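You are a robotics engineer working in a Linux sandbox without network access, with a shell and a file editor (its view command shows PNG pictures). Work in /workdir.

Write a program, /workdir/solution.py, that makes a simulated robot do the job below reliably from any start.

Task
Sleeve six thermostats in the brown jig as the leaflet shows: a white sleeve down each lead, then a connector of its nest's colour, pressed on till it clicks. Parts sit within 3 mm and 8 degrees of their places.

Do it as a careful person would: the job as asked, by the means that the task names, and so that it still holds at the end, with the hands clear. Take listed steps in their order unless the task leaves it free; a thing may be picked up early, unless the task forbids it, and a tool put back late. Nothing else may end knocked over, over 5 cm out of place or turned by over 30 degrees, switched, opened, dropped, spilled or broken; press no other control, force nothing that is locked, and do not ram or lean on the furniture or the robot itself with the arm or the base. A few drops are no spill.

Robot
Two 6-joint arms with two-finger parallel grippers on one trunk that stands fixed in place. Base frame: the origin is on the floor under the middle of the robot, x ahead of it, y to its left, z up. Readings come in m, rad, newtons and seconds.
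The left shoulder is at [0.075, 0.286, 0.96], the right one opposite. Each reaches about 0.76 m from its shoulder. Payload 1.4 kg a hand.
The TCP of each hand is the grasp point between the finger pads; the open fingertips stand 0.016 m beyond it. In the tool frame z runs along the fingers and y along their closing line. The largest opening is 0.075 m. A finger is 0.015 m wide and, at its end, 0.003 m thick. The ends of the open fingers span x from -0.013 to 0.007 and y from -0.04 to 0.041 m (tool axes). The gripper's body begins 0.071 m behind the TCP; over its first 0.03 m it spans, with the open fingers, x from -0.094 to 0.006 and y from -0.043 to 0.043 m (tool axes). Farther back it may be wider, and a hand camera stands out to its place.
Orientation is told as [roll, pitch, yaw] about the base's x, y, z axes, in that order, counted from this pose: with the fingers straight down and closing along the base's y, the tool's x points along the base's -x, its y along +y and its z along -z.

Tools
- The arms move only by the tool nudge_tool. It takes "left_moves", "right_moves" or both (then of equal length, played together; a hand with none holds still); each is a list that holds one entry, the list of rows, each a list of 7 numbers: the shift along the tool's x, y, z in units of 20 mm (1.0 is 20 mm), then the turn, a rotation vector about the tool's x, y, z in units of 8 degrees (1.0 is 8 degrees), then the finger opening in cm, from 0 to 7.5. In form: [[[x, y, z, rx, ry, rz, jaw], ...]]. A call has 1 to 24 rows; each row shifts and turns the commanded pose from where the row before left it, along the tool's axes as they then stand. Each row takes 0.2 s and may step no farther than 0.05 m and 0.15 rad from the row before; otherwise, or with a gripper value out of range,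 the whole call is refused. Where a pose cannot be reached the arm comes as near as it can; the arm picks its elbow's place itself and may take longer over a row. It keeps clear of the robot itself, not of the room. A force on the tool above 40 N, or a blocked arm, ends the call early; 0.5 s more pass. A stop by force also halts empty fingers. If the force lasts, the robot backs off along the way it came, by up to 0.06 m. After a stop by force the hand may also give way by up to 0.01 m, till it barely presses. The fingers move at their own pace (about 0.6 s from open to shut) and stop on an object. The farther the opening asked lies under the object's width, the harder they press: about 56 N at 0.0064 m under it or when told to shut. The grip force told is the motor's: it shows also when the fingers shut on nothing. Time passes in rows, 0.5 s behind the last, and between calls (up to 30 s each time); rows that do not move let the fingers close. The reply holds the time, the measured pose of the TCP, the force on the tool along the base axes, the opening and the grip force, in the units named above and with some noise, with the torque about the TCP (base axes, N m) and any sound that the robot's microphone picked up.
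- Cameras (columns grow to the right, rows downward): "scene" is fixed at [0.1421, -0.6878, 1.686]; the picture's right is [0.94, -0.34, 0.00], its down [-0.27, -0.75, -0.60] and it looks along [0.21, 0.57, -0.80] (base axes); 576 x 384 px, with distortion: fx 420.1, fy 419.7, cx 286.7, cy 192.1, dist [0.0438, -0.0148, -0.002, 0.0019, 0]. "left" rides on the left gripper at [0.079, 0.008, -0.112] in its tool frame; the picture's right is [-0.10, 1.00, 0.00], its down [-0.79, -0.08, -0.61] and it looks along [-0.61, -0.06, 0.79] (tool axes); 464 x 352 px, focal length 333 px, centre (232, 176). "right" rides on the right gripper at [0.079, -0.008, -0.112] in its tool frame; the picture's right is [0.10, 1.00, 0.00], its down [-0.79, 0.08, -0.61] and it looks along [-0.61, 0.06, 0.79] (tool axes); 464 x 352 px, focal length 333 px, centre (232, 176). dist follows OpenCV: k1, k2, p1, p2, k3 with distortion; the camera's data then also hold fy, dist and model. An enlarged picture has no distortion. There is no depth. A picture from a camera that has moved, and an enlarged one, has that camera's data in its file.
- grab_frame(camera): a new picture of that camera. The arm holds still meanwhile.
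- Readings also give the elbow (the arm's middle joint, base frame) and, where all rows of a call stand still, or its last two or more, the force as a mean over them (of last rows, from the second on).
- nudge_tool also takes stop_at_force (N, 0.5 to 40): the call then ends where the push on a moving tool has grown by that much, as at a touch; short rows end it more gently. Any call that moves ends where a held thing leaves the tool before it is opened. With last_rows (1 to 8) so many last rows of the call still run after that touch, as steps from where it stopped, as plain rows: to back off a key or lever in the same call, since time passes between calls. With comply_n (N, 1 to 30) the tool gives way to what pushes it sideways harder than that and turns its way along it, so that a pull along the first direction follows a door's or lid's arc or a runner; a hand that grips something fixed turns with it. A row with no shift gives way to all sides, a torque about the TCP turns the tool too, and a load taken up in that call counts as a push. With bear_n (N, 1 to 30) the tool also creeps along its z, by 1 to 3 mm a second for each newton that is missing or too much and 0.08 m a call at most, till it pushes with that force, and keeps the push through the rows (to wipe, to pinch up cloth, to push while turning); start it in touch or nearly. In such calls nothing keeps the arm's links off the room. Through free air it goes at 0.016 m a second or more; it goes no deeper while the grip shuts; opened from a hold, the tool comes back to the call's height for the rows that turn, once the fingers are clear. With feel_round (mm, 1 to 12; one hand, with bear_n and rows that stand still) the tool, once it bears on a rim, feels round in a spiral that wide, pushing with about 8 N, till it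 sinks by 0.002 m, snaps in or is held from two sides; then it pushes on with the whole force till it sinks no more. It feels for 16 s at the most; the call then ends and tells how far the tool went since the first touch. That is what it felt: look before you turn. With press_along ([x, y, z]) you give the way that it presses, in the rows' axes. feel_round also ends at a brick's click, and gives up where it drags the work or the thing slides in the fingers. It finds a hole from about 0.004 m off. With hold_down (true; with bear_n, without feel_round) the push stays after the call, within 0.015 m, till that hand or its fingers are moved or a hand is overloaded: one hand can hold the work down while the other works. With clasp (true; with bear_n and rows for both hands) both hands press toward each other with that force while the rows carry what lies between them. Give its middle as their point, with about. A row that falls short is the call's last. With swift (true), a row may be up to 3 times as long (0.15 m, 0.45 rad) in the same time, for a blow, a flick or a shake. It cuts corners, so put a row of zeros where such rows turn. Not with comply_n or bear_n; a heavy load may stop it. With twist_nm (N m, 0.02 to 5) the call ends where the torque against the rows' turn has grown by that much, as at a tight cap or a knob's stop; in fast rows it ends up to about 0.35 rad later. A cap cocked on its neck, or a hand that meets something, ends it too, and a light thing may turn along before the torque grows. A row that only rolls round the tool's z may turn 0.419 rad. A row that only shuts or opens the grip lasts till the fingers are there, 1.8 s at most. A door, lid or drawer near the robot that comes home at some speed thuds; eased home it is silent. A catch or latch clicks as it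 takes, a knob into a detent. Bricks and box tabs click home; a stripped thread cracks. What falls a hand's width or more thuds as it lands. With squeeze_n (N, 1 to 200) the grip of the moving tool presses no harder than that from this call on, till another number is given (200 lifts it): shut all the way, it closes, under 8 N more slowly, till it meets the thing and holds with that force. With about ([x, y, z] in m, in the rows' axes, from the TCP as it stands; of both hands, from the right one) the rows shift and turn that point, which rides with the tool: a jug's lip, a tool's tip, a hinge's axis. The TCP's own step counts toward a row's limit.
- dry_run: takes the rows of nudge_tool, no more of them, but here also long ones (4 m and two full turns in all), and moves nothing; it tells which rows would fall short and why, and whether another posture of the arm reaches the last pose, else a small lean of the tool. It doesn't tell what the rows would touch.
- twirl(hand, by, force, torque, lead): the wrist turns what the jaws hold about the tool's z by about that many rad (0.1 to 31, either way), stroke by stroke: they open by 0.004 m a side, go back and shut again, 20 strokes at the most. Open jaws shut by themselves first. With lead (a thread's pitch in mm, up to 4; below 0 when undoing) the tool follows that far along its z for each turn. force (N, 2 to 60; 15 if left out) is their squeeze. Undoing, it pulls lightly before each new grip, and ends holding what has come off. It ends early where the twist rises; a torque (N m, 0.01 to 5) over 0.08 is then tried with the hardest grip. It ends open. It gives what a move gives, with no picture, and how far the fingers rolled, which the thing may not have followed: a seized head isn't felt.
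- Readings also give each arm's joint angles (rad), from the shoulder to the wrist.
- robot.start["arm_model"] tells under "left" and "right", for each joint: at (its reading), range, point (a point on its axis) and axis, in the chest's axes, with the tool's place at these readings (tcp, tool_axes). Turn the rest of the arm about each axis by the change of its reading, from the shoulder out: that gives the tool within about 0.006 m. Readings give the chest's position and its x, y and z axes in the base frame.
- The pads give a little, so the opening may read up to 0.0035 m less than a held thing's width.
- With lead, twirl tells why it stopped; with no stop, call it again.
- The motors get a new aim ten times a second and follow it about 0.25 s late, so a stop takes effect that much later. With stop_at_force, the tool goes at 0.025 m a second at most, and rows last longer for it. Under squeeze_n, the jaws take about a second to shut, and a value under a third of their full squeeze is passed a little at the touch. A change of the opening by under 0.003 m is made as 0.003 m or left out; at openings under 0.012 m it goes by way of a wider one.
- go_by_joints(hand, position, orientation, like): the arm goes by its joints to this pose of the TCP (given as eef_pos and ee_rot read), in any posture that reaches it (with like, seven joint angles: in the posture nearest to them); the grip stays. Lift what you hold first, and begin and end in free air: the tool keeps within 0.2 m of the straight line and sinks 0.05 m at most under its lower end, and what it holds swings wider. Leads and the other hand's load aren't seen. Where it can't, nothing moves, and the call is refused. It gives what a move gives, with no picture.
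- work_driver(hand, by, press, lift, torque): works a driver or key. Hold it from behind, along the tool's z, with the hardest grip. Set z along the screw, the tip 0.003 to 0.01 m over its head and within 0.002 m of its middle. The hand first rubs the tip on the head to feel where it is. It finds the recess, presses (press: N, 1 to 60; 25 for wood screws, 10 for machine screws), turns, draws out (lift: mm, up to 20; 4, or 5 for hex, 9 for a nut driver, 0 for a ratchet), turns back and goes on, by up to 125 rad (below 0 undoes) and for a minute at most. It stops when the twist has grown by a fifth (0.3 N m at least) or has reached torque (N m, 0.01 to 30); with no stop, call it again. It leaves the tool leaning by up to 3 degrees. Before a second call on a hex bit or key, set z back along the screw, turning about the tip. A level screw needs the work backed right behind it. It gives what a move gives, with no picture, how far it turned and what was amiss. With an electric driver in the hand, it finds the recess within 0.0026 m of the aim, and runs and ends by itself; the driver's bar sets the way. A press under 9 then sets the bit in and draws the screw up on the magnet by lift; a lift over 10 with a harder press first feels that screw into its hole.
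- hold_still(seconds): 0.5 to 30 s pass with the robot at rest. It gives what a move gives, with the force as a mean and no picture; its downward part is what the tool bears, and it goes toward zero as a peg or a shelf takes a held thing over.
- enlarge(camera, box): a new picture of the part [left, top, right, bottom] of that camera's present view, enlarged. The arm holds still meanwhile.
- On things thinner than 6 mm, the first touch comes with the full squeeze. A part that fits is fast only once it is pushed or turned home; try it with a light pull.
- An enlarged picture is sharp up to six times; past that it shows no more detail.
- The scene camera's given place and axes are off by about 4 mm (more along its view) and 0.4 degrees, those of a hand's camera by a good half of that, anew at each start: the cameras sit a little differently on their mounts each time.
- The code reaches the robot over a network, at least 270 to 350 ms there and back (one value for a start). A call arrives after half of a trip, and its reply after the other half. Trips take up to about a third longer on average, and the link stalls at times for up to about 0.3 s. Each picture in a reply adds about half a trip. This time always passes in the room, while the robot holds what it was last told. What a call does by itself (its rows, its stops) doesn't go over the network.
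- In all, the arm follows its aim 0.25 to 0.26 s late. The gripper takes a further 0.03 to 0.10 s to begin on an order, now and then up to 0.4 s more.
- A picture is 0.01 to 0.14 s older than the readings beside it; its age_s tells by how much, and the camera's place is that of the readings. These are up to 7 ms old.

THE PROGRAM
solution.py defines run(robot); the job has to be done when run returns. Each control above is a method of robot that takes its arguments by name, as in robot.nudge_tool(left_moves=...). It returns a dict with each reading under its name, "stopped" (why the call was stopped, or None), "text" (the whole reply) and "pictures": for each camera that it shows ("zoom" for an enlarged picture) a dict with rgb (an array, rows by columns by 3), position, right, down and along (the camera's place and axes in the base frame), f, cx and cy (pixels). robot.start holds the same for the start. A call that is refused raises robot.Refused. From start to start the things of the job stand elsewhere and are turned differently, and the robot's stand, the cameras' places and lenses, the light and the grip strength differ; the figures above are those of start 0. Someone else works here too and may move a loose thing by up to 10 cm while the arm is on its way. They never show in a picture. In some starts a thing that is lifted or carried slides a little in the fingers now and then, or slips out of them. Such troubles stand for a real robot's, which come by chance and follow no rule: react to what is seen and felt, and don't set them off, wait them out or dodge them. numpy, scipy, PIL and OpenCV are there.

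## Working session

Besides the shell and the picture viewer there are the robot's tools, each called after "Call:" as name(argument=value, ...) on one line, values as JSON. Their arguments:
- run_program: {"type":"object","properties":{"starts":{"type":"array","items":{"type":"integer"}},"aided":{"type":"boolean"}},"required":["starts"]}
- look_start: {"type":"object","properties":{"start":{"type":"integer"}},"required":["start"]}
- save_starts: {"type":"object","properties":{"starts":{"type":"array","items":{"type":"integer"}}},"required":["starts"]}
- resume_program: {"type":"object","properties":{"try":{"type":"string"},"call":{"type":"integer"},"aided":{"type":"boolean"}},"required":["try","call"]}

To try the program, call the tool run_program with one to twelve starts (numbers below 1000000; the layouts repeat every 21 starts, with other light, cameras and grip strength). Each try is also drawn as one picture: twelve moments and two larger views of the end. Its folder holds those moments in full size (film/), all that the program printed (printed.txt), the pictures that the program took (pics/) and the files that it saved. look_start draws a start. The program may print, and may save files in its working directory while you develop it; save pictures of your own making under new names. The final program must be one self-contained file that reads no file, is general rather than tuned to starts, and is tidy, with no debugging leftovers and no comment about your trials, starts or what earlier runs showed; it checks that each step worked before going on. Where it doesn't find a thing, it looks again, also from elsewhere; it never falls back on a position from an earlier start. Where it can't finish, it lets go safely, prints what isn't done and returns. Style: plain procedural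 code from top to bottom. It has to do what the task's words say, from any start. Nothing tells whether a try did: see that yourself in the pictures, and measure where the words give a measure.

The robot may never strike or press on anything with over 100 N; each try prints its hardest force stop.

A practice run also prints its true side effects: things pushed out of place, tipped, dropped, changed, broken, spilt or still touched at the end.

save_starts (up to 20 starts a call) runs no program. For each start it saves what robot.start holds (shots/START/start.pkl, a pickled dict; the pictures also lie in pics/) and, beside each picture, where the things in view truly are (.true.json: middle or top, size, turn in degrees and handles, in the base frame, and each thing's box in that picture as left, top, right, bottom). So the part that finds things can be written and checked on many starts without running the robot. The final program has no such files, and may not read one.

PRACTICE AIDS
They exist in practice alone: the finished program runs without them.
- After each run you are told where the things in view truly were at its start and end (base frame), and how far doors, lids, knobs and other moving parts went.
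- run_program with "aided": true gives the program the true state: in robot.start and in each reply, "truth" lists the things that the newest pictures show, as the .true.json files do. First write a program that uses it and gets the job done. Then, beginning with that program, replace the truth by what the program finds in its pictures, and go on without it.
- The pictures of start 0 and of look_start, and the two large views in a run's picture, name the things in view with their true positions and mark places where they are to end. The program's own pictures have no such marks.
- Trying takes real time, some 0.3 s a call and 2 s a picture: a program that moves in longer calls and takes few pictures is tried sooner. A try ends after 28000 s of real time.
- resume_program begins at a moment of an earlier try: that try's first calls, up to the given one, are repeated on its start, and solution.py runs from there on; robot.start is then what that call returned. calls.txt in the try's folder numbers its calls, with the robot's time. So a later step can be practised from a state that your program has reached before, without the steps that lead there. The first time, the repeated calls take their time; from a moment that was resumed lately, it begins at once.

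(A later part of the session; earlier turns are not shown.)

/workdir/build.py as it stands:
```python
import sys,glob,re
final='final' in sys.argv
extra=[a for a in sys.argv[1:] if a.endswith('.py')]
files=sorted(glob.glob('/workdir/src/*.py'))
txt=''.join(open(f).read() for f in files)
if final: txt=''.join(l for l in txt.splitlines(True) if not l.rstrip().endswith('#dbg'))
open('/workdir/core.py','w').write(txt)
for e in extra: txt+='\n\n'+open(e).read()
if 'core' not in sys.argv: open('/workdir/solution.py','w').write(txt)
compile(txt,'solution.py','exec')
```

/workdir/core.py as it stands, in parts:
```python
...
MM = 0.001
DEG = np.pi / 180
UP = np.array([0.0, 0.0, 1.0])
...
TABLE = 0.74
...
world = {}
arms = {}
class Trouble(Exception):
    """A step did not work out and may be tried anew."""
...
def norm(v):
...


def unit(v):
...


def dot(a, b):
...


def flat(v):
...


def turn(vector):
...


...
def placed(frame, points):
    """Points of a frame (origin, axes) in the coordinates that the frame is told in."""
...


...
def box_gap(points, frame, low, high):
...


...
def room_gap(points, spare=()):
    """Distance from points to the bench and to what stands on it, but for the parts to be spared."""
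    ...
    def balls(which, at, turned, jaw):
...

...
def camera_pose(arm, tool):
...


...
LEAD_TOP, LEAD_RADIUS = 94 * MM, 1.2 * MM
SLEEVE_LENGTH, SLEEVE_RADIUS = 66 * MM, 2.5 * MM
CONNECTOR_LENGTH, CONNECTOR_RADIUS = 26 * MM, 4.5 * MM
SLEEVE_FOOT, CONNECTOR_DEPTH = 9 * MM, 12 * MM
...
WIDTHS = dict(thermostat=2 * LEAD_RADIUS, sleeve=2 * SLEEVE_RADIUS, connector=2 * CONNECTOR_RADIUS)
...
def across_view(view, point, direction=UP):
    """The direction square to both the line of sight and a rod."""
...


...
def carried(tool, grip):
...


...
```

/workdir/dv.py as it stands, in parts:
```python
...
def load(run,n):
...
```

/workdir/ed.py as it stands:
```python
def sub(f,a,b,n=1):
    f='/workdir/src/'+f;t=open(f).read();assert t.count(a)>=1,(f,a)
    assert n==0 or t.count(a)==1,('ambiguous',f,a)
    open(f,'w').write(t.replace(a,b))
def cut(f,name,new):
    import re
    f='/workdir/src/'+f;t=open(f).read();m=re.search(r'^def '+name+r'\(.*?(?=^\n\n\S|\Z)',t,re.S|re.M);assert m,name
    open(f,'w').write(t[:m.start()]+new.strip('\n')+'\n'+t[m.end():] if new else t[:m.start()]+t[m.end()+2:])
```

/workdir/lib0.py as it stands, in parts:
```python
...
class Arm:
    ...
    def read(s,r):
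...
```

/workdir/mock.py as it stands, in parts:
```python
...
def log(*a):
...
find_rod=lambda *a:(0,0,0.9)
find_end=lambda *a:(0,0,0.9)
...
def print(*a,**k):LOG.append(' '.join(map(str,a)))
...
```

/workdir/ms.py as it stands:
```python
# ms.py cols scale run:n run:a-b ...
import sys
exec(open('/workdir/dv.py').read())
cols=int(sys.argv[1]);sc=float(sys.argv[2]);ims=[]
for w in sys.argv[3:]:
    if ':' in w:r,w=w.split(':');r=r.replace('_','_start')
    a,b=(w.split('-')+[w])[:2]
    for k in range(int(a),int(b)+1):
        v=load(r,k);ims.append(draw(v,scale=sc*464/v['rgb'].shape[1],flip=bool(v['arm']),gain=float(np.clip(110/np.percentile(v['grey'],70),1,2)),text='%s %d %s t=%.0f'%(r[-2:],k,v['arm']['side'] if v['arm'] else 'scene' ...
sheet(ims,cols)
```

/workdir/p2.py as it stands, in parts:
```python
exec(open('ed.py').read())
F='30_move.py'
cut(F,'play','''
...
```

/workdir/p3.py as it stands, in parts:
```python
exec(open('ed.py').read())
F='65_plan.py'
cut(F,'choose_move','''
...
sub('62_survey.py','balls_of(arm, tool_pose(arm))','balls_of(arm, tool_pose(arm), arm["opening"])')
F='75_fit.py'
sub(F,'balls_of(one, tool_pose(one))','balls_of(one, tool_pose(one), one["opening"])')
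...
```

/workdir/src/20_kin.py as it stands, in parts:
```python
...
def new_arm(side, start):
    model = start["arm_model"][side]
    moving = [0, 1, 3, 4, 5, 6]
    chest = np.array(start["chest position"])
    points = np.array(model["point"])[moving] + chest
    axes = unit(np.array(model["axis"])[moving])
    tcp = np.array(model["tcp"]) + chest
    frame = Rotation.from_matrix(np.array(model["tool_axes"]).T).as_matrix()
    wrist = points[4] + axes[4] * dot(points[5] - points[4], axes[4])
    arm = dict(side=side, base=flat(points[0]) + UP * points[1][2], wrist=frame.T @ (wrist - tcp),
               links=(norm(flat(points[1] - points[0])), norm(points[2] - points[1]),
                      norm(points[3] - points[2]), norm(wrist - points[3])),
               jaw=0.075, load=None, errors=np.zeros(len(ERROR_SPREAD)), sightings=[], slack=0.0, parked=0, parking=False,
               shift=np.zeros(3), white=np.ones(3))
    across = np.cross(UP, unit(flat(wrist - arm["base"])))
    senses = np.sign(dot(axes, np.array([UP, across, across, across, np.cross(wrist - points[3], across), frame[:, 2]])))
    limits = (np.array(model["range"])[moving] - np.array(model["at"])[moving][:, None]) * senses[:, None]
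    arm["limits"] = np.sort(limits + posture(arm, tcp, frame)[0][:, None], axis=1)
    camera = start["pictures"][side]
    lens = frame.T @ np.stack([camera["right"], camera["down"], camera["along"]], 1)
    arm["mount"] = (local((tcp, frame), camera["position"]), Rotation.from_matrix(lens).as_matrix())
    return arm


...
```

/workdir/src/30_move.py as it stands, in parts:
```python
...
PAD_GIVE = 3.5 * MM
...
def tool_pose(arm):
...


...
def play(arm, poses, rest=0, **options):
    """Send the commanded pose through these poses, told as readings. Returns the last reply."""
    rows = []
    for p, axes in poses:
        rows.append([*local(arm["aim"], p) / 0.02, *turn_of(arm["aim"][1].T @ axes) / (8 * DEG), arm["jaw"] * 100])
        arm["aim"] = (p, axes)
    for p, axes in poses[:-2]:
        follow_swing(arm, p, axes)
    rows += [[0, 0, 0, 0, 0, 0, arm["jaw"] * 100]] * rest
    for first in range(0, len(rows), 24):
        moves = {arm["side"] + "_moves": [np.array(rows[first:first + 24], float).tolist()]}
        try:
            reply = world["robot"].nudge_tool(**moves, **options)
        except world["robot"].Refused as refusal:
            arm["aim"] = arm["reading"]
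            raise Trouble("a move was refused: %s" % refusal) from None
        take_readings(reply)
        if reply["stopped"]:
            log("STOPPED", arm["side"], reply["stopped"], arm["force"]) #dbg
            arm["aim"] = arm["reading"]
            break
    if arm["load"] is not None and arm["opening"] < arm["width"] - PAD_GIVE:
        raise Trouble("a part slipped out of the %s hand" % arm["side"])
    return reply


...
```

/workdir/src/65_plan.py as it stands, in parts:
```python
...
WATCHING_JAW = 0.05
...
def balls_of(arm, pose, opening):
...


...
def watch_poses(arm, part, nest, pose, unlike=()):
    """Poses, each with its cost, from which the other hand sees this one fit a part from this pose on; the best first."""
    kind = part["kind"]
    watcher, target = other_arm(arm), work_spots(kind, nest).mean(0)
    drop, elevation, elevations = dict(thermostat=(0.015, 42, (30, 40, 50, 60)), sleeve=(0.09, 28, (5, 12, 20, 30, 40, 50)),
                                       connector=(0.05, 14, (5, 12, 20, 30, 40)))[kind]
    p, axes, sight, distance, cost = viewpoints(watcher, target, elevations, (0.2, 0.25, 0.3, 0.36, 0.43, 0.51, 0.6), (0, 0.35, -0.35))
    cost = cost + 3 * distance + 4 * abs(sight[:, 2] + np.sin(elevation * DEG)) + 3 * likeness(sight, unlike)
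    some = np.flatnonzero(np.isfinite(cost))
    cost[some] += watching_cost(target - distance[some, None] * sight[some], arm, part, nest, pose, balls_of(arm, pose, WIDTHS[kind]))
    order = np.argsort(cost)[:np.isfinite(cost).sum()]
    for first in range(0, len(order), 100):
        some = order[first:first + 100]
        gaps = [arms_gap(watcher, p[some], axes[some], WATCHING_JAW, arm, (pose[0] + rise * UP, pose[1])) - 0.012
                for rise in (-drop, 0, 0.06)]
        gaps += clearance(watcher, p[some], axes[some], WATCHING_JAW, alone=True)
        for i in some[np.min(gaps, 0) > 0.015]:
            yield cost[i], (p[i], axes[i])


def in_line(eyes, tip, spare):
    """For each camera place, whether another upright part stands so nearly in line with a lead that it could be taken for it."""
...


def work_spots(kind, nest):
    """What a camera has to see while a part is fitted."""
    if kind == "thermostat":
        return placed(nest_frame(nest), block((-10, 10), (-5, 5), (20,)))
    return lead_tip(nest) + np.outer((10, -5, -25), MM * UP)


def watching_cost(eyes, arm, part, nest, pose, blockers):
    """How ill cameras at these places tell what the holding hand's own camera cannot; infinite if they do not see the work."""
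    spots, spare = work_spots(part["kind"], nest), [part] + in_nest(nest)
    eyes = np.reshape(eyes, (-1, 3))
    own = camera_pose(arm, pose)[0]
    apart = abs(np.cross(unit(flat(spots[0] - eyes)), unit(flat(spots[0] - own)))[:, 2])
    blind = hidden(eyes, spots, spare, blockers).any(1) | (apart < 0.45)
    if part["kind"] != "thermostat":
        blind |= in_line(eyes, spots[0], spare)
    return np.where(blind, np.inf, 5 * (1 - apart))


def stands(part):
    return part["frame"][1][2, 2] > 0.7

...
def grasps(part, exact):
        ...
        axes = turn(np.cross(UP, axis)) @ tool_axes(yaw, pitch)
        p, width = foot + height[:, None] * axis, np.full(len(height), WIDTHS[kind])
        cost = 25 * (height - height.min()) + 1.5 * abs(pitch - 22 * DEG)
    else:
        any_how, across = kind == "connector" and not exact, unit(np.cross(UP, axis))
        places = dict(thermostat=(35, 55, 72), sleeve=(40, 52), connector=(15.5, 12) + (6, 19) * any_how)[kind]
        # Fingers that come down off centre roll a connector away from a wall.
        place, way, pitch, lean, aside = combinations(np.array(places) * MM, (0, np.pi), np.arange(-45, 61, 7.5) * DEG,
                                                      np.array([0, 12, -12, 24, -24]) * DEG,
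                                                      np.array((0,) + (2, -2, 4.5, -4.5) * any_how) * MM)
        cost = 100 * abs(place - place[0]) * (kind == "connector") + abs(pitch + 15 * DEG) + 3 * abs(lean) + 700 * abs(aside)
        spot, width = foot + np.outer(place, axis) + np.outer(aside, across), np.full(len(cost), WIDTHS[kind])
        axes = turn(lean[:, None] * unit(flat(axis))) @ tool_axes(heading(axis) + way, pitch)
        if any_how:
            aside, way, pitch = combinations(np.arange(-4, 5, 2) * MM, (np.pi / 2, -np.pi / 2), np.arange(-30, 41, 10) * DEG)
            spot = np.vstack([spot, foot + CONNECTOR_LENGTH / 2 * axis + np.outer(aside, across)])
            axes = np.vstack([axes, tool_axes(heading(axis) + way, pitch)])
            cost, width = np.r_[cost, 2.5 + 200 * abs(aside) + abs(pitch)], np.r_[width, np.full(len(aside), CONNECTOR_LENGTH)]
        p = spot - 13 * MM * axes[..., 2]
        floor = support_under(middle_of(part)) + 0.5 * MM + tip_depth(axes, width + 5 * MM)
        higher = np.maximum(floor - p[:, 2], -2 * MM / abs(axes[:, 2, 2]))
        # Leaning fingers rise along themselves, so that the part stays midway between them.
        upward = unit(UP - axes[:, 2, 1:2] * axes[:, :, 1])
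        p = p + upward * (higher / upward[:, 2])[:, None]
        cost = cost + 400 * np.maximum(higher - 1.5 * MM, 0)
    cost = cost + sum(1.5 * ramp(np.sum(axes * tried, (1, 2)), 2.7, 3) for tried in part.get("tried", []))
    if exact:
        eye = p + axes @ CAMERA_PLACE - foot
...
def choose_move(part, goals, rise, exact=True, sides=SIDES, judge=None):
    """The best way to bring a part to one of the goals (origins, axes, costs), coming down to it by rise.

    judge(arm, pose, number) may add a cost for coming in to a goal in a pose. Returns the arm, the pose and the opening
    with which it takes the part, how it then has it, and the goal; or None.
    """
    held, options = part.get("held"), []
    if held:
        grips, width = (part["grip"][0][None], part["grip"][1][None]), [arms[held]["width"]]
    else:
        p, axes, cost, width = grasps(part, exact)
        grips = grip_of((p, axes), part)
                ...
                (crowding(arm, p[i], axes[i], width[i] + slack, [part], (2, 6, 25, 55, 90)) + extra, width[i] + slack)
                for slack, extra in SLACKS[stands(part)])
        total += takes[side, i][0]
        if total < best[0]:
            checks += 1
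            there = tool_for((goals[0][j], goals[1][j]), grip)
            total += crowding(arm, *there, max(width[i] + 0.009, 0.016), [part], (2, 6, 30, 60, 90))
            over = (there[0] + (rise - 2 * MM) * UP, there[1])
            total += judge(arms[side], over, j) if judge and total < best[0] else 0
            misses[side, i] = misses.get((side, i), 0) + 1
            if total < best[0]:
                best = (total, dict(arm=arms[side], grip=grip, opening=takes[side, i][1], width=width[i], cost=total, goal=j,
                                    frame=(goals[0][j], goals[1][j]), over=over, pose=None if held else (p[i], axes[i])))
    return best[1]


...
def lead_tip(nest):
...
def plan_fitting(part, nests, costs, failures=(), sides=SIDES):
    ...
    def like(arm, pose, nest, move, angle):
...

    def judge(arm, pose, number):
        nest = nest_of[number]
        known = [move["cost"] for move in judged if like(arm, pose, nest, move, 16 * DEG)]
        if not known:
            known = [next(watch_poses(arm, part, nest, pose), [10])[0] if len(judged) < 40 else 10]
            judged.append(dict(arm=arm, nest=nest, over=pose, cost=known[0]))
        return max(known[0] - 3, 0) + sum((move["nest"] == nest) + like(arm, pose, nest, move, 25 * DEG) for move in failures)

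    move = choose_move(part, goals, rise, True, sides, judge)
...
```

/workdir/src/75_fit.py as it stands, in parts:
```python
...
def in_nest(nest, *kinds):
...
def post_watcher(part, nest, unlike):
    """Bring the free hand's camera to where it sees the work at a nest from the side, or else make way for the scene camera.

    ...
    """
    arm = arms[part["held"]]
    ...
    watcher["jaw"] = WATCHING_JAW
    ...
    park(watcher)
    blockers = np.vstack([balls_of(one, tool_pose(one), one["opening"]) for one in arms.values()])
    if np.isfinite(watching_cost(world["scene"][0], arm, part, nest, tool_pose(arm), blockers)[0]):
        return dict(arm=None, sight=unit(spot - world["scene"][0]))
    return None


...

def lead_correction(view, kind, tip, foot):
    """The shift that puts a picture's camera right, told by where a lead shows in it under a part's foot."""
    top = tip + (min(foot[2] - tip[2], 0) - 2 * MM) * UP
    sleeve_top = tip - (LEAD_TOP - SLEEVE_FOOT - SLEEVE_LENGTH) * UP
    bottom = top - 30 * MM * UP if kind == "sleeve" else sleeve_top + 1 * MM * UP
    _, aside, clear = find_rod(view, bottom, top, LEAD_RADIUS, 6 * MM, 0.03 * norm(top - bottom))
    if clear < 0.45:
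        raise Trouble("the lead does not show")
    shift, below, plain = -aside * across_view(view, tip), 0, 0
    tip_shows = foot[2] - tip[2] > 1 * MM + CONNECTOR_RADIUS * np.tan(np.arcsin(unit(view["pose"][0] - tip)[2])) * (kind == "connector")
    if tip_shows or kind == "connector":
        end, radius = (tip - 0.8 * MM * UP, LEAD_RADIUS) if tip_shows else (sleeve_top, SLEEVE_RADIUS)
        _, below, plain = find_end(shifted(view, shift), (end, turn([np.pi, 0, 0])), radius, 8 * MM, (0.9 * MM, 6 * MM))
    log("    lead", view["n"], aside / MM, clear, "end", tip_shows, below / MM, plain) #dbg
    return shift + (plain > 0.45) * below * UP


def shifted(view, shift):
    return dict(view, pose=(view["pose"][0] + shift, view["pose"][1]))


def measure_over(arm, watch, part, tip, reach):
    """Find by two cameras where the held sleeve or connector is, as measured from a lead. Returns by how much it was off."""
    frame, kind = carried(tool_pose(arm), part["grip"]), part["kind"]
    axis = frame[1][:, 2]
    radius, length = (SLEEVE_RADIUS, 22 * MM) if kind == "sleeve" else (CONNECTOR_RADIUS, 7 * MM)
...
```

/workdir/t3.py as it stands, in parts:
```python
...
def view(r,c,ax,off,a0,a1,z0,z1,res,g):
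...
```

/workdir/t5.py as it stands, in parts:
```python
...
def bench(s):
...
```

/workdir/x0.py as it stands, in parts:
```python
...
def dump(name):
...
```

```bash
cd /workdir && cp -r src src_bak3 && cat > e1.py <<'EOF'
exec(open('/workdir/ed.py').read())
# 8: wrist side joint
sub('20_kin.py','''    camera = start["pictures"][side]
''','''    # With the hand turned square to the arm, two joints line up and the wrist swings wildly.
    arm["limits"][4] = arm["limits"][4].clip(-80 * DEG, 80 * DEG)
    camera = start["pictures"][side]
''')
# loss told by the robot
sub('30_move.py','''            arm["aim"] = arm["reading"]
            break
    if arm["load"] is not None and arm["opening"] < arm["width"] - PAD_GIVE:
        raise Trouble("a part slipped out of the %s hand" % arm["side"])
''','''            arm["aim"] = arm["reading"]
            break
    if arm["load"] is not None and (arm["opening"] < arm["width"] - PAD_GIVE or "left the tool" in reply["text"]):
        arm["load"] = None
        raise Trouble("a part slipped out of the %s hand" % arm["side"])
''')
# 3, 10: grasps
sub('65_plan.py','''np.array([0, 12, -12, 24, -24]) * DEG,''','''np.array((0, 12, -12) + (24, -24) * (not exact)) * DEG,''')
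sub('65_plan.py','''+ abs(pitch + 15 * DEG) + 3 * abs(lean) + 700 * abs(aside)''','''+ abs(pitch + 15 * DEG) + 20 * lean ** 2 + 700 * abs(aside)''')
sub('65_plan.py','''        p = spot - 13 * MM * axes[..., 2]
''','''        p = spot - (13 if kind == "connector" else 10) * MM * axes[..., 2]
''')
sub('65_plan.py','''        if kind == "thermostat":
            cost[(beside_fingers < 15 * DEG) | (elevation < 24 * DEG) & stands(part)] = np.inf
        else:
            cost[elevation > 58 * DEG] = np.inf
''','''        if kind == "thermostat":
            cost[(beside_fingers < 15 * DEG) | (elevation < 24 * DEG)] = np.inf
        else:
            cost[(elevation > 58 * DEG) | (dot(foot - p, axes[..., 0]) < 0)] = np.inf
''')
# 4: what the cameras have to see
sub('65_plan.py','''    return lead_tip(nest) + np.outer((10, -5, -25), MM * UP)
''','''    return lead_tip(nest) + np.outer((10, -5, -25), MM * UP)


def before_the_paper(eyes, spot):
    """For each camera place, whether the white leaflet lies behind a spot."""
    beyond = spot + unit(spot - np.reshape(eyes, (-1, 1, 3))) * np.arange(0.02, 0.7, 0.02)[:, None]
    return ((box_gap(beyond, *world["screens"][-1]) < 0) & (beyond[..., 2] > TABLE - 0.01)).any(1)


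def own_sight_cost(arm, part, nest, pose):
    """How ill the holding hand's own camera sees the lead."""
    if part["kind"] == "thermostat":
        return 0
    eye, spots, spare = camera_pose(arm, pose)[0], work_spots(part["kind"], nest), [part] + in_nest(nest)
    return (4 * hidden(eye, spots, spare).any() + 3 * in_line(eye, spots[0], spare)[0]
            + 2 * (part["kind"] == "sleeve") * before_the_paper(eye, spots[0])[0])
''')
cut('65_plan.py','watching_cost','''
def watching_cost(eyes, arm, part, nest, pose):
    """How ill cameras at these places tell what the holding hand's own camera cannot; infinite if they do not see the work."""
    kind, eyes = part["kind"], np.reshape(eyes, (-1, 3))
    spots, spare = work_spots(kind, nest), [part] + in_nest(nest)
    own, hand = camera_pose(arm, pose)[0], balls_of(arm, pose, WIDTHS[kind])
    apart = abs(np.cross(unit(flat(spots[0] - eyes)), unit(flat(spots[0] - own)))[:, 2])
    blind, cost = hidden(eyes, spots, spare, hand).any(1) | (apart < 0.45), 5 * (1 - apart)
    if kind != "thermostat":
        blind |= in_line(eyes, spots[0], spare)
    if kind == "sleeve":
        cost += 1.5 * before_the_paper(eyes, spots[0])
    if kind == "connector":
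        blind |= blocked(eyes, placed(carried(pose, part["grip"]), np.zeros((1, 3))), hand + [0, 0, 0, CONNECTOR_RADIUS]).any(1)
    return np.where(blind, np.inf, cost)
''')
cut('65_plan.py','hidden','''
def blocked(eyes, spots, balls):
    """For each camera place (rows) and spot (columns), whether one of some balls comes between them."""
    spots = np.reshape(spots, (-1, 1, 3))
    ways, offsets = np.reshape(eyes, (-1, 1, 1, 3)) - spots, balls[:, :3] - spots
    nearest = np.clip(dot(offsets, ways) / dot(ways, ways), 0, 1)[..., None] * ways
    return (norm(offsets - nearest) - balls[:, 3]).min(-1) < 0.5 * MM


def hidden(eyes, spots, spare):
    """The same for the things on the bench."""
    spots = np.reshape(spots, (-1, 1, 3))
    ways = np.reshape(eyes, (-1, 1, 1, 3)) - spots
    return room_gap(spots + np.linspace(0, 1, 50)[4:, None] ** 2 * ways, spare).min(-1) < 1.5 * MM
''')
sub('65_plan.py','''    blind, cost = hidden(eyes, spots, spare, hand).any(1) | (apart < 0.45), 5 * (1 - apart)
''','''    blind, cost = (hidden(eyes, spots, spare) | blocked(eyes, spots, hand)).any(1) | (apart < 0.45), 5 * (1 - apart)
''')
sub('65_plan.py','''watching_cost(target - distance[some, None] * sight[some], arm, part, nest, pose, balls_of(arm, pose, WIDTHS[kind]))''','''watching_cost(target - distance[some, None] * sight[some], arm, part, nest, pose)''')
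sub('75_fit.py','''    blockers = np.vstack([balls_of(one, tool_pose(one), one["opening"]) for one in arms.values()])
    if np.isfinite(watching_cost(world["scene"][0], arm, part, nest, tool_pose(arm), blockers)[0]):
''','''    if (np.isfinite(watching_cost(world["scene"][0], arm, part, nest, tool_pose(arm))[0])
            and not blocked(world["scene"][0], spot, balls_of(watcher, tool_pose(watcher), WATCHING_JAW)).any()):
''')
sub('65_plan.py','''        return max(known[0] - 3, 0) + sum((move["nest"] == nest) + like(arm, pose, nest, move, 25 * DEG) for move in failures)
''','''        again = sum((move["nest"] == nest) + like(arm, pose, nest, move, 25 * DEG) for move in failures)
        return max(known[0] - 3, 0) + own_sight_cost(arm, part, nest, pose) + again
''')
EOF
python3 e1.py; grep -n "hidden(" src/*.py
```

```text
src/60_parts.py:80:def unhidden(view, part):
src/62_survey.py:115:            and not hidden(view["pose"][0], middle_of(part), [part], blockers + [0, 0, 0, 0.02]).any())
src/62_survey.py:236:    frame, quality, _ = fit_either_way([unhidden(one, part) for one in views], rough, ways)
src/65_plan.py:33:def hidden(eyes, spots, spare):
src/65_plan.py:74:    total = cost[some] + 0.6 * hidden(eyes, spots, spare).sum(1) + 0.6 * in_line(eyes, target, spare)
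src/65_plan.py:124:    return (4 * hidden(eye, spots, spare).any() + 3 * in_line(eye, spots[0], spare)[0]
src/65_plan.py:134:    blind, cost = (hidden(eyes, spots, spare) | blocked(eyes, spots, hand)).any(1) | (apart < 0.45), 5 * (1 - apart)
src/70_handle.py:104:            frame, quality, margin = fit_either_way([unhidden(view, part)], part, across_sight(view, part), 5 * MM)
src/70_handle.py:164:        view = unhidden(look_closely(arm, middle_of(lifted), 0.09), part)
src/75_fit.py:40:    views = [unhidden(view, part) for view in views if not view["arm"] or locate_camera(view, 1 * DEG)]
src/75_fit.py:279:    frame, quality = fit_part([unhidden(view, part)], dict(part, frame=(foot, axes)), ways, 6 * MM)
```

```bash
cd /workdir && cat > e2.py <<'EOF'
exec(open('/workdir/ed.py').read())
sub('65_plan.py','''        blind |= blocked(eyes, placed(carried(pose, part["grip"]), np.zeros((1, 3))), hand + [0, 0, 0, CONNECTOR_RADIUS]).any(1)
''','''        rim = placed(carried(pose, part["grip"]), np.outer((-1, 1), (CONNECTOR_RADIUS, 0, 0)) + 1.5 * MM * UP)
        blind |= blocked(eyes + 25 * MM * UP, rim, hand).any(1)
''')
# judge needs the grip
sub('65_plan.py','''            total += judge(arms[side], over, j) if judge and total < best[0] else 0
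''','''            total += judge(arms[side], over, dict(part, grip=grip), j) if judge and total < best[0] else 0
''')
sub('65_plan.py','''    judge(arm, pose, number) may add''','''    judge(arm, pose, held part, number) may add''')
sub('65_plan.py','''    def judge(arm, pose, number):
''','''    def judge(arm, pose, held, number):
''')
sub('65_plan.py','''next(watch_poses(arm, part, nest, pose), [10])[0]''','''next(watch_poses(arm, held, nest, pose), [10])[0]''')
EOF
python3 e2.py; grep -n "spare\b" src/65_plan.py | head -30; grep -n "is other\|other is" src/*.py
```

```text
33:def hidden(eyes, spots, spare):
37:    return room_gap(spots + np.linspace(0, 1, 50)[4:, None] ** 2 * ways, spare).min(-1) < 1.5 * MM
62:def view_for(arm, target, spare=(), unlike=(), margin=0.015, elevation=70 * DEG):
74:    total = cost[some] + 0.6 * hidden(eyes, spots, spare).sum(1) + 0.6 * in_line(eyes, target, spare)
99:def in_line(eyes, tip, spare):
102:                        if stands(part) and not part.get("held") and not any(part is other for other in spare)]).reshape(-1, 3)
123:    eye, spots, spare = camera_pose(arm, pose)[0], work_spots(part["kind"], nest), [part] + in_nest(nest)
124:    return (4 * hidden(eye, spots, spare).any() + 3 * in_line(eye, spots[0], spare)[0]
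131:    spots, spare = work_spots(kind, nest), [part] + in_nest(nest)
134:    blind, cost = (hidden(eyes, spots, spare) | blocked(eyes, spots, hand)).any(1) | (apart < 0.45), 5 * (1 - apart)
136:        blind |= in_line(eyes, spots[0], spare)
209:def crowding(arm, p, axes, opening, spare, lifts):
212:    near, far = clearance(arm, p + lifts[:, None] * UP, np.array([axes] * len(lifts)), opening, spare, alone=True)
src/25_room.py:63:        if not part.get("held") and not any(part is other for other in spare):
src/60_parts.py:88:        if other is not part and not other.get("held"):
src/62_survey.py:16:    world["parts"] = [other for other in world["parts"] if other is not part]
src/62_survey.py:203:    if not any(part is other for other in world["parts"]):
src/65_plan.py:102:                        if stands(part) and not part.get("held") and not any(part is other for other in spare)]).reshape(-1, 3)
src/65_plan.py:370:    others = np.array([middle_of(other) for other in world["parts"] if other is not part and not other.get("held")] + [UP])
src/90_job.py:83:        if any(part is other for other in world["parts"]) and not part.get("harmless"):
```

```bash
cd /workdir && cat > e3.py <<'EOF'
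exec(open('/workdir/ed.py').read())
sub('65_plan.py','''judge(arms[side], over, dict(part, grip=grip), j)''','''judge(arms[side], over, j)''')
sub('65_plan.py','''    judge(arm, pose, held part, number) may add''','''    judge(arm, pose, number) may add''')
sub('65_plan.py','''    def judge(arm, pose, held, number):
''','''    def judge(arm, pose, number):
''')
sub('65_plan.py','''next(watch_poses(arm, held, nest, pose), [10])[0]''','''next(watch_poses(arm, part, nest, pose), [10])[0]''')
sub('65_plan.py','''        rim = placed(carried(pose, part["grip"]), np.outer((-1, 1), (CONNECTOR_RADIUS, 0, 0)) + 1.5 * MM * UP)
''','''        rim = lead_tip(nest) + 14 * MM * UP + np.outer((-1, 1), CONNECTOR_RADIUS * unit(flat(pose[1][:, 2])))
''')

# 5: lead by its sleeve
cut('75_fit.py','lead_correction','''
def lead_correction(view, kind, tip, foot):
    """The shift that puts a picture's camera right, told by where a lead, or else its sleeve, shows in it under a part's foot."""
    side, top = across_view(view, tip), tip + (min(foot[2] - tip[2], 0) - 2 * MM) * UP
    ends, bottom, shift, sleeved = [], top - 30 * MM * UP, np.zeros(3), 0
    if kind == "connector":
        bottom = tip - (LEAD_TOP - SLEEVE_FOOT - SLEEVE_LENGTH) * UP
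        _, aside, sleeved = find_rod(view, bottom - 30 * MM * UP, bottom, SLEEVE_RADIUS, 6 * MM, 1 * MM)
        shift, ends = -aside * side * (sleeved > 0.6), [(bottom, SLEEVE_RADIUS)]
    _, aside, clear = find_rod(shifted(view, shift), bottom + 1 * MM * UP, top, LEAD_RADIUS, (1 if sleeved > 0.6 else 6) * MM,
                               0.03 * norm(top - bottom))
    log("    lead", view["n"], shift @ side / MM, sleeved, aside / MM, clear) #dbg
    if clear > (0.55 if sleeved > 0.6 else 0.45):
        shift = shift - aside * side
    elif sleeved <= 0.6:
        raise Trouble("the lead does not show")
    if foot[2] - tip[2] > 1 * MM + CONNECTOR_RADIUS * np.tan(np.arcsin(unit(view["pose"][0] - tip)[2])) * (kind == "connector"):
        ends.append((tip - 0.8 * MM * UP, LEAD_RADIUS))
    for end, radius in ends:
        _, below, plain = find_end(shifted(view, shift), (end, turn([np.pi, 0, 0])), radius, 8 * MM, (0.9 * MM, 6 * MM))
        log("      end", radius / MM, below / MM, plain) #dbg
        if plain > 0.45:
            return shift + below * UP
    return shift
''')
EOF
python3 e3.py; grep -h "^ *[0-9.]*  *lead " runs/030_start0/log.txt | head -30; sed -n 1,49p mock.py
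```

```text
 822.3     lead 124 -0.1 0.75 end True 0.28 0.66
 822.3     lead 123 -0.26 0.89 end True -4.05 0.71
 828.1     lead 125 -0.28 0.87 end True -2.63 0.71
 843.7     lead 127 -0.33 0.92 end False 0.0 0
 906.6     lead 135 0.1 0.63 end True 1.15 0.67
 906.6     lead 134 -0.26 0.81 end True -1.38 0.58
 912.5     lead 136 -0.43 0.82 end True -2.42 0.6
 932.8     lead 138 -0.08 0.92 end False 0.0 0
 991.8     lead 146 0.22 0.87 end True -0.96 0.72
 991.8     lead 145 1.07 0.84 end True -0.11 0.62
 995.3     lead 147 0.58 0.79 end True 0.29 0.6
1007.2     lead 149 0.95 0.92 end False 0.0 0
1069.8     lead 157 -0.21 0.58 end True 0.69 0.59
1069.8     lead 156 -1.07 0.79 end True -1.48 0.56
1075.7     lead 158 -0.3 0.8 end True 5.82 0.53
1093.7     lead 160 -0.43 0.92 end False 0.0 0
1163.0     lead 168 0.59 0.59 end True 0.6 0.62
1163.0     lead 167 -1.12 0.81 end True -1.57 0.61
1169.0     lead 169 -0.73 0.81 end True -1.66 0.58
1186.9     lead 171 -0.45 0.91 end False 0.0 0
1255.8     lead 179 0.25 0.58 end True 0.26 0.59
1255.8     lead 178 -1.19 0.82 end True -1.39 0.64
1261.8     lead 180 -1.36 0.84 end True -1.67 0.62
1279.7     lead 182 -0.74 0.92 end False 0.0 0
1368.0     lead 191 -0.57 0.79 end True -0.67 0.66
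1368.0     lead 190 -1.07 0.84 end True -1.21 0.74
1373.9     lead 192 -0.78 0.86 end True -0.98 0.76
1385.9     lead 194 -1.58 0.78 end False -5.4 0.49
1465.3     lead 206 -0.31 0.83 end True 0.57 0.65
1465.3     lead 205 -1.32 0.8 end True -2.63 0.75
# mock.py layouts... : kinematic dry run of the whole job
import sys,os
os.environ['OMP_NUM_THREADS']='1';os.environ['OPENBLAS_NUM_THREADS']='1'
exec(open('/workdir/core.py').read())
np.set_printoptions(linewidth=250,suppress=True,precision=2)
LOG=[]
def log(*a):
    LOG.append(' '.join(['%6.1f'%world.get('clock',0)]+[str(np.round(x,2)) if isinstance(x,(float,np.ndarray)) else str(x) for x in a]))
def play(arm,poses,rest=0,**o):
    if poses:arm['aim']=arm['reading']=poses[-1]
    arm['opening']=arm['jaw'] if arm['jaw']>0 else arm['opening']
    world['clock']+=0.2*(len(poses)+rest)+0.9
    if poses and joint_room(arm,*poses[-1])<-0.02:log('REACH',arm['side'],joint_room(arm,*poses[-1]))
    return dict(stopped=None,text='')
def look(arm,point=None,zoom=1.0):
    world['clock']+=0.6
    return dict(camera_of(arm),arm=arm,n=0,free=np.ones((352,464),np.float32))
def locate_camera(view,doubt=0):
    view['arm']['sightings']=[0]*min(len(view['arm']['sightings'])+1,5);return True
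update_parts=lambda view:None
parts_in=lambda view,colours=None:[dict(kind=p['kind'],colour=p['colour'],frame=p['frame']) for p in loose('thermostat','connector') if p['colour'] in colours]
unhidden=lambda view,part:view
fit_either_way=lambda views,part,ways,reach=0:(part['frame'],0.9,0.1)
fit_part=lambda views,part,ways,reach=0:(part['frame'],0.9)
find_rod=lambda *a:(0,0,0.9)
find_end=lambda *a:(0,0,0.9)
fit_level=lambda view,edges,x,*a:(x,0.9)
def examine(arm,part):
    go_and_look(arm,middle_of(part),[part]);part.update(examined=arm['side'],sights=[])
    if part['kind']=='connector' and near_a_step(middle_of(part)):go_and_look(arm,middle_of(part),[part],[unit(middle_of(part)-camera_of(arm)['pose'][0])])
def lower(arm,point,goal,drop,pace=0):
    z=placed(tool_pose(arm),point)[2]
    if goal[2]<TABLE+0.07:drop=min(drop,z-goal[2])
    step(arm,-drop*UP);world['clock']+=6
    return False
real_grasp=grasp
def grasp(part,move):
    real=globals()['set_jaw']
    def sj(arm,o,**k):
        arm['jaw']=o;arm['opening']=o or move['width']
    globals()['set_jaw']=sj
    try:real_grasp(part,move)
    finally:globals()['set_jaw']=real
def press(arm,watcher,part,nest,*a):
    step(arm,-6*MM*UP);world['clock']+=25;return True
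checkpoint=lambda name:log('CHECKPOINT',name)
print_=print
def print(*a,**k):LOG.append(' '.join(map(str,a)))
exec(open('/workdir/mock_extra.py').read())
```

```bash
cd /workdir && python3 build.py core && cat > t22.py <<'EOF'
exec(open('/workdir/dv.py').read())
import glob,re
OUT=[]
def log(*a):OUT.append(a)
R=[]
for run in sorted(glob.glob('runs/030_*')):
    run=run[5:];kind=None
    for l in open(f'runs/{run}/log.txt'):
        t=l.split()
        if len(t)>3 and t[1]=='FIT':kind,nest=t[2],int(t[3])
        if len(t)>3 and t[1]=='lead' and kind=='connector':
            n=int(t[2]);v=load(run,n);held=[p for p in world['parts'] if p.get('held')][0]
            own=v['arm'] is not None and v['arm']['side']==held['held']
            if not own:load(run,n-1);v=load(run,n)
            foot=carried(tool_pose(arms[held['held']]),held['grip'])[0];OUT.clear()
            try:s=lead_correction(v,kind,lead_tip(nest),foot)
            except Trouble:s=None
            o=OUT[0];e=OUT[1:] 
            R.append((run,n,own,float(t[3]),float(t[4]),float(t[7]),float(t[8]),-o[2],o[3],o[4],o[5],e[0][2] if e else 0,e[0][3] if e else 0,s is None))
pickle.dump(R,open('t22.pkl','wb'))
A=np.array([r[3:13] for r in R],float);print(len(R),'fail',sum(r[-1] for r in R))
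print('sleeve q',np.percentile(A[:,5],[1,5,10,25,50]),'lead q',np.percentile(A[:,7],[1,5,10,25,50]),'end q',np.percentile(A[:,9],[1,5,10,25,50]))
print('lead-sleeve',np.percentile(A[A[:,7]>0.7,6],[1,10,50,90,99]))
for r in R:
    new=r[7]+(r[9] if r[10]>0.55 else 0)
    if abs(new-r[3])>0.8 or r[8]<0.6 or r[12]<0.5 or abs(r[11]-r[5])>2.5:print(r[0][4:],r[1],'own' if r[2] else 'wat','old',np.array(r[3:7]),'new',np.array(r[7:13]))
EOF
python3 t22.py
```

```text
224 fail 0
sleeve q [0.   0.59 0.65 0.71 0.78] lead q [0.19 0.5  0.6  0.67 0.75] end q [0.48 0.53 0.57 0.63 0.69]
lead-sleeve [-1.19 -0.38  0.12  0.5   0.68]
start0 190 own old [-1.07  0.84 -1.21  0.74] new [-2.69  0.61  0.27  0.7  -2.92  0.41]
start0 192 own old [-0.78  0.86 -0.98  0.76] new [-0.    0.59 -0.78  0.86 -1.03  0.49]
start0 205 own old [-1.32  0.8  -2.63  0.75] new [ 1.68  0.68 -0.69  0.25 -2.05  0.63]
start0 223 wat old [-1.24  0.82  1.92  0.77] new [-0.    0.54 -1.24  0.82  2.43  0.56]
start0 246 wat old [ 0.04  0.75 -0.18  0.54] new [-4.93  0.9  -0.76  0.3  -0.34  0.73]
start0 309 own old [ 0.46  0.66 -4.    0.72] new [-0.    0.    0.48  0.66 -4.    0.72]
start0 311 own old [ 0.23  0.66 -4.63  0.71] new [-0.    0.    0.27  0.67 -4.64  0.72]
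start10 199 own old [ 0.35  0.75 -3.44  0.71] new [-1.01  0.73 -0.35  0.7  -2.47  0.59]
start10 203 own old [-1.87  0.71 -4.45  0.69] new [-1.48  0.69 -0.38  0.71 -1.78  0.58]
start10 211 own old [ 1.16  0.77 -1.22  0.68] new [-3.66  0.81 -1.22  0.52  0.1   0.49]
start10 254 wat old [0.9  0.63 2.67 0.52] new [-4.35  0.78 -1.07  0.19  4.99  0.54]
start10 256 wat old [1.08 0.63 3.36 0.54] new [-4.27  0.78 -0.79  0.2   4.88  0.55]
start10 258 wat old [1.05 0.59 3.17 0.51] new [-4.32  0.75 -0.29  0.18  4.83  0.52]
start10 265 own old [-0.14  0.67  5.87  0.5 ] new [-0.    0.   -0.12  0.67 -4.38  0.73]
start10 267 own old [ 0.76  0.68 -5.71  0.7 ] new [-0.    0.    0.79  0.68 -5.7   0.7 ]
start10 271 own old [ 0.15  0.67 -5.38  0.69] new [-0.    0.    0.08  0.68 -5.51  0.69]
start10 273 own old [ 1.18  0.66 -4.35  0.69] new [-0.    0.5   1.18  0.66 -4.35  0.69]
start10 290 own old [-0.2   0.71 -4.87  0.55] new [-0.06  0.77 -0.13  0.71 -0.56  0.65]
start10 318 own old [-1.19  0.73 -5.68  0.63] new [-1.69  0.7   0.5   0.73 -0.93  0.48]
start11 204 wat old [ 1.53  0.81 -2.02  0.64] new [ 1.93  0.83 -0.4   0.81  1.84  0.71]
start11 244 wat old [ 0.55  0.75 -1.2   0.54] new [0.45 0.86 0.1  0.75 1.46 0.73]
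start11 282 own old [-0.46  0.86 -5.35  0.73] new [ 0.09  0.86 -0.59  0.86 -1.34  0.85]
start11 311 own old [-1.1   0.86 -1.71  0.68] new [ 3.53  0.93  0.92  0.24 -0.03  0.51]
start11 313 own old [-2.01  0.78 -1.67  0.74] new [ 2.83  0.92 -0.68  0.26 -0.79  0.71]
start12 208 own old [-3.29  0.71  2.64  0.5 ] new [-5.77  0.62 -0.48  0.64 -2.02  0.63]
start12 210 own old [-3.56  0.56 -4.53  0.61] new [-1.16  0.71  0.07  0.5  -1.53  0.54]
start12 222 own old [-0.68  0.8  -1.21  0.68] new [ 3.73  0.84 -0.95  0.26 -0.01  0.49]
start12 239 own old [-0.1   0.8  -4.33  0.75] new [ 0.13  0.8  -0.23  0.8  -1.14  0.72]
start12 257 own old [-1.98  0.73 -6.    0.55] new [-1.86  0.68 -0.14  0.73 -1.65  0.58]
start12 273 wat old [-0.88  0.74 -2.48  0.58] new [-0.7   0.83 -0.18  0.74  0.43  0.65]
start12 274 own old [-1.79  0.67 -4.69  0.58] new [-2.42  0.69  0.64  0.67 -1.73  0.65]
start12 311 own old [ 1.21  0.81 -4.92  0.72] new [ 1.2   0.79  0.01  0.81 -1.6   0.71]
start12 328 own old [-0.84  0.69 -5.19  0.63] new [-0.79  0.68 -0.03  0.69 -1.19  0.67]
start14 230 wat old [ 0.41  0.82 -0.15  0.64] new [-5.05  0.9  -0.86  0.22  2.34  0.67]
start14 247 wat old [-0.29  0.7  -1.02  0.63] new [ 5.66  0.85  0.75  0.15 -0.17  0.57]
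start14 248 own old [-0.61  0.78 -4.19  0.67] new [-0.51  0.75 -0.1   0.79 -0.5   0.6 ]
start14 278 own old [-1.23  0.82 -5.6   0.67] new [-1.54  0.78  0.32  0.82 -0.61  0.63]
start14 293 wat old [ 0.43  0.83 -1.09  0.69] new [-0.    0.57  0.43  0.83 -0.8   0.5 ]
start14 292 own old [-1.14  0.89  1.61  0.69] new [-0.    0.   -1.14  0.89  0.56  0.73]
start14 294 own old [-1.25  0.82 -0.9   0.72] new [-0.    0.   -1.25  0.82 -1.03  0.72]
start3 190 own old [4.1  0.75 0.52 0.71] new [-1.23  0.81 -0.51  0.63 -1.96  0.77]
start3 194 own old [-5.86  0.84 -0.54  0.74] new [-1.55  0.76  0.13  0.67 -2.18  0.65]
start3 196 own old [-5.22  0.72 -2.21  0.5 ] new [-3.28  0.72  0.18  0.72 -2.19  0.61]
start3 214 own old [-0.76  0.75 -5.93  0.66] new [-1.46  0.63  0.7   0.75 -3.2   0.57]
start3 257 wat old [ 1.35  0.73 -0.47  0.56] new [-3.9   0.89 -0.88  0.25 -3.82  0.61]
start3 272 own old [-0.85  0.79 -4.36  0.66] new [-1.19  0.77  0.35  0.79 -0.21  0.66]
start3 292 wat old [-1.56  0.84 -0.9   0.55] new [ 0.29  0.63  0.1   0.8  -1.05  0.61]
start3 305 own old [-0.18  0.64 -5.79  0.63] new [-0.55  0.8   0.36  0.64 -2.32  0.73]
start5 320 own old [-0.77  0.84 -5.09  0.72] new [-1.13  0.78  0.36  0.84 -1.45  0.71]
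start5 336 own old [-1.27  0.72 -5.48  0.65] new [-1.58  0.71  0.32  0.72 -1.06  0.67]
start5 359 own old [-1.16  0.78 -4.6   0.68] new [-0.98  0.79 -0.18  0.79 -0.55  0.72]
start5 377 own old [-0.25  0.82 -4.44  0.68] new [-0.51  0.82  0.25  0.82 -1.22  0.71]
start7 288 own old [ 1.03  0.62 -2.9   0.59] new [ 2.15  0.65 -0.21  0.62 -3.46  0.65]
start7 343 own old [-0.88  0.6   5.57  0.62] new [-0.75  0.69 -0.12  0.6  -4.92  0.65]
start7 370 wat old [-1.64  0.53  0.85  0.71] new [-0.    0.57 -1.64  0.53 -4.41  0.48]
```

```bash
cd /workdir && python3 ms.py 4 0.62 030_0:246 205 309 030_10:254 211 265 030_11:311 030_14:230 247 030_3:257 190 030_7:343
```

```text
(no output)
```

View /workdir/pics/a.png

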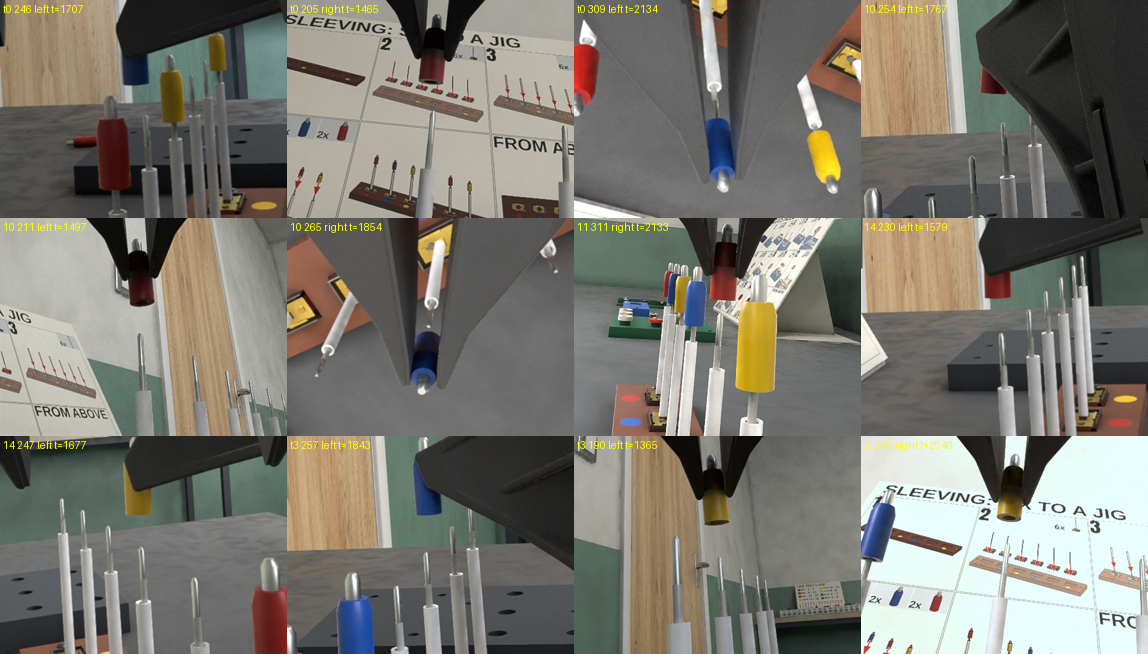

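```bash
cd /workdir && cat > e4.py <<'EOF'
exec(open('/workdir/ed.py').read())
cut('75_fit.py','lead_correction','''
def find_sleeved_lead(view, sleeve_top, top):
    """How far a lead that comes out of a sleeve lies aside, and how clearly it shows. Either may be lost in its background."""
    side = across_view(view, top)

    def lead(near, reach):
        _, aside, clear = find_rod(view, sleeve_top + near * side + 1 * MM * UP, top + near * side, LEAD_RADIUS, reach, 0.5 * MM)
        return near + aside, clear

    def sleeve(near, reach):
        _, aside, clear = find_rod(view, sleeve_top + near * side - 30 * MM * UP, sleeve_top + near * side, SLEEVE_RADIUS, reach, 1 * MM)
        return near + aside, clear

    by_lead, by_sleeve = lead(0, 6 * MM), sleeve(0, 6 * MM)
    inner, outer = max((by_lead, sleeve(by_lead[0], 1 * MM)), (lead(by_sleeve[0], 1 * MM), by_sleeve),
                       key=lambda pair: pair[0][1] + pair[1][1])
    log("      sleeved", np.array(inner) / (MM, 1), np.array(outer) / (MM, 1)) #dbg
    return inner if inner[1] > min(outer[1], 0.55) else outer


def lead_correction(view, kind, tip, foot):
    """The shift that puts a picture's camera right, told by where a lead shows in it under a part's foot."""
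    top, ends = tip + (min(foot[2] - tip[2], 0) - 2 * MM) * UP, []
    if kind == "connector":
        ends.append((tip - (LEAD_TOP - SLEEVE_FOOT - SLEEVE_LENGTH) * UP, SLEEVE_RADIUS))
        aside, clear = find_sleeved_lead(view, ends[0][0], top)
    else:
        _, aside, clear = find_rod(view, top - 30 * MM * UP, top, LEAD_RADIUS, 6 * MM, 1 * MM)
    log("    lead", view["n"], aside / MM, clear) #dbg
    if clear < 0.45:
        raise Trouble("the lead does not show")
    shift = -aside * across_view(view, tip)
    if foot[2] - tip[2] > 1 * MM + CONNECTOR_RADIUS * np.tan(np.arcsin(unit(view["pose"][0] - tip)[2])) * (kind == "connector"):
        ends.append((tip - 0.8 * MM * UP, LEAD_RADIUS))
    for end, radius in ends:
        _, below, plain = find_end(shifted(view, shift), (end, turn([np.pi, 0, 0])), radius, 8 * MM, (0.9 * MM, 6 * MM))
        log("      end", radius / MM, below / MM, plain) #dbg
        if plain > 0.45:
            return shift + below * UP
    return shift
''')
EOF
python3 e4.py; python3 build.py core; python3 - <<'EOF'
t=open('/workdir/t22.py').read()
t=t[:t.index("            o=OUT[0]")]+'''            o=OUT[0];e=OUT[2:]
            R.append((run,n,own,float(t[3]),float(t[4]),float(t[7]),float(t[8]),OUT[1][2],o[1][1],o[2][1],e[-1][2] if e else 0,e[-1][3] if e else 0,len(e)))
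A=np.array([r[3:] for r in R],float)
print('own height',np.percentile(A[[r[2] for r in R],7],[1,10,50,90,99]),'wat',np.percentile(A[[not r[2] for r in R],7],[1,10,50,90,99]))
for r in R:
    if abs(r[7]-r[3])>0.6 or abs(r[10]+0.7)>3:print(r[0][4:],r[1],'own' if r[2] else 'wat','old',np.array(r[3:7]),'new',np.array(r[7:13]))
'''
open('/workdir/t22.py','w').write(t)
EOF
python3 t22.py
```

```text
own height [-5.44 -3.32 -1.45 -0.36  0.75] wat [-2.15 -1.24  0.21  2.8   4.07]
start0 194 own old [-1.58  0.78 -5.4   0.49] new [-1.62  0.78  0.65 -5.38  0.5   1.  ]
start0 223 wat old [-1.24  0.82  1.92  0.77] new [-1.24  0.82  0.54  2.43  0.56  1.  ]
start0 249 own old [-0.97  0.78 -5.34  0.66] new [-0.97  0.78  0.72 -5.33  0.66  1.  ]
start0 307 own old [ 0.23  0.63 -3.3   0.61] new [ 0.27  0.64  0.88 -4.13  0.68  1.  ]
start0 309 own old [ 0.46  0.66 -4.    0.72] new [ 0.48  0.66  0.   -4.    0.72  1.  ]
start0 311 own old [ 0.23  0.66 -4.63  0.71] new [ 0.28  0.67  0.   -4.64  0.72  1.  ]
start10 199 own old [ 0.35  0.75 -3.44  0.71] new [-1.36  0.7   0.73 -2.47  0.59  1.  ]
start10 252 wat old [1.15 0.64 3.62 0.57] new [1.15 0.64 0.7  3.25 0.74 1.  ]
start10 254 wat old [0.9  0.63 2.67 0.52] new [0.9  0.63 0.74 2.96 0.74 1.  ]
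start10 256 wat old [1.08 0.63 3.36 0.54] new [1.08 0.63 0.73 2.79 0.7  1.  ]
start10 258 wat old [1.05 0.59 3.17 0.51] new [1.05 0.59 0.72 2.86 0.76 1.  ]
start10 266 wat old [-0.2   0.56  2.85  0.55] new [-0.21  0.56  0.74  4.03  0.75  1.  ]
start10 265 own old [-0.14  0.67  5.87  0.5 ] new [-0.12  0.67  0.   -4.38  0.73  1.  ]
start10 267 own old [ 0.76  0.68 -5.71  0.7 ] new [ 0.79  0.68  0.   -5.7   0.7   1.  ]
start10 271 own old [ 0.15  0.67 -5.38  0.69] new [ 0.08  0.68  0.   -5.51  0.69  1.  ]
start11 219 wat old [0.69 0.71 1.82 0.58] new [0.69 0.71 0.82 2.32 0.72 1.  ]
start11 267 wat old [0.91 0.6  3.46 0.58] new [1.   0.6  0.65 3.38 0.69 1.  ]
start11 269 wat old [0.73 0.63 3.36 0.6 ] new [0.68 0.64 0.66 3.26 0.69 1.  ]
start11 271 wat old [0.7  0.64 2.5  0.6 ] new [0.71 0.64 0.68 2.8  0.69 1.  ]
start11 273 wat old [1.69 0.61 2.73 0.58] new [1.72 0.62 0.7  2.62 0.71 1.  ]
start12 208 own old [-3.29  0.71  2.64  0.5 ] new [-6.25  0.64  0.62 -2.02  0.63  1.  ]
start12 210 own old [-3.56  0.56 -4.53  0.61] new [-1.16  0.5   0.71 -1.53  0.54  1.  ]
start12 212 own old [-5.26  0.51  2.75  0.58] new [-5.1   0.52  0.79  2.75  0.58  1.  ]
start3 190 own old [4.1  0.75 0.52 0.71] new [-1.74  0.63  0.81 -1.96  0.77  1.  ]
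start3 194 own old [-5.86  0.84 -0.54  0.74] new [-1.42  0.67  0.76 -2.18  0.65  1.  ]
start3 196 own old [-5.22  0.72 -2.21  0.5 ] new [-3.1   0.72  0.72 -2.19  0.61  1.  ]
start3 292 wat old [-1.56  0.84 -0.9   0.55] new [ 0.39  0.8   0.63 -1.05  0.61  1.  ]
start7 288 own old [ 1.03  0.62 -2.9   0.59] new [ 1.94  0.62  0.65 -3.46  0.65  1.  ]
start7 307 wat old [4.36 0.76 2.79 0.72] new [4.36 0.77 0.83 2.33 0.73 1.  ]
start7 343 own old [-0.88  0.6   5.57  0.62] new [-0.88  0.6   0.69 -4.92  0.65  1.  ]
start7 347 own old [-1.42  0.67 -3.61  0.59] new [-1.41  0.67  0.72 -3.81  0.52  1.  ]
start7 349 own old [-0.94  0.68 -5.77  0.61] new [-0.96  0.68  0.73 -5.18  0.61  1.  ]
start7 370 wat old [-1.64  0.53  0.85  0.71] new [-3.48  0.49  0.57  4.18  0.49  1.  ]
```

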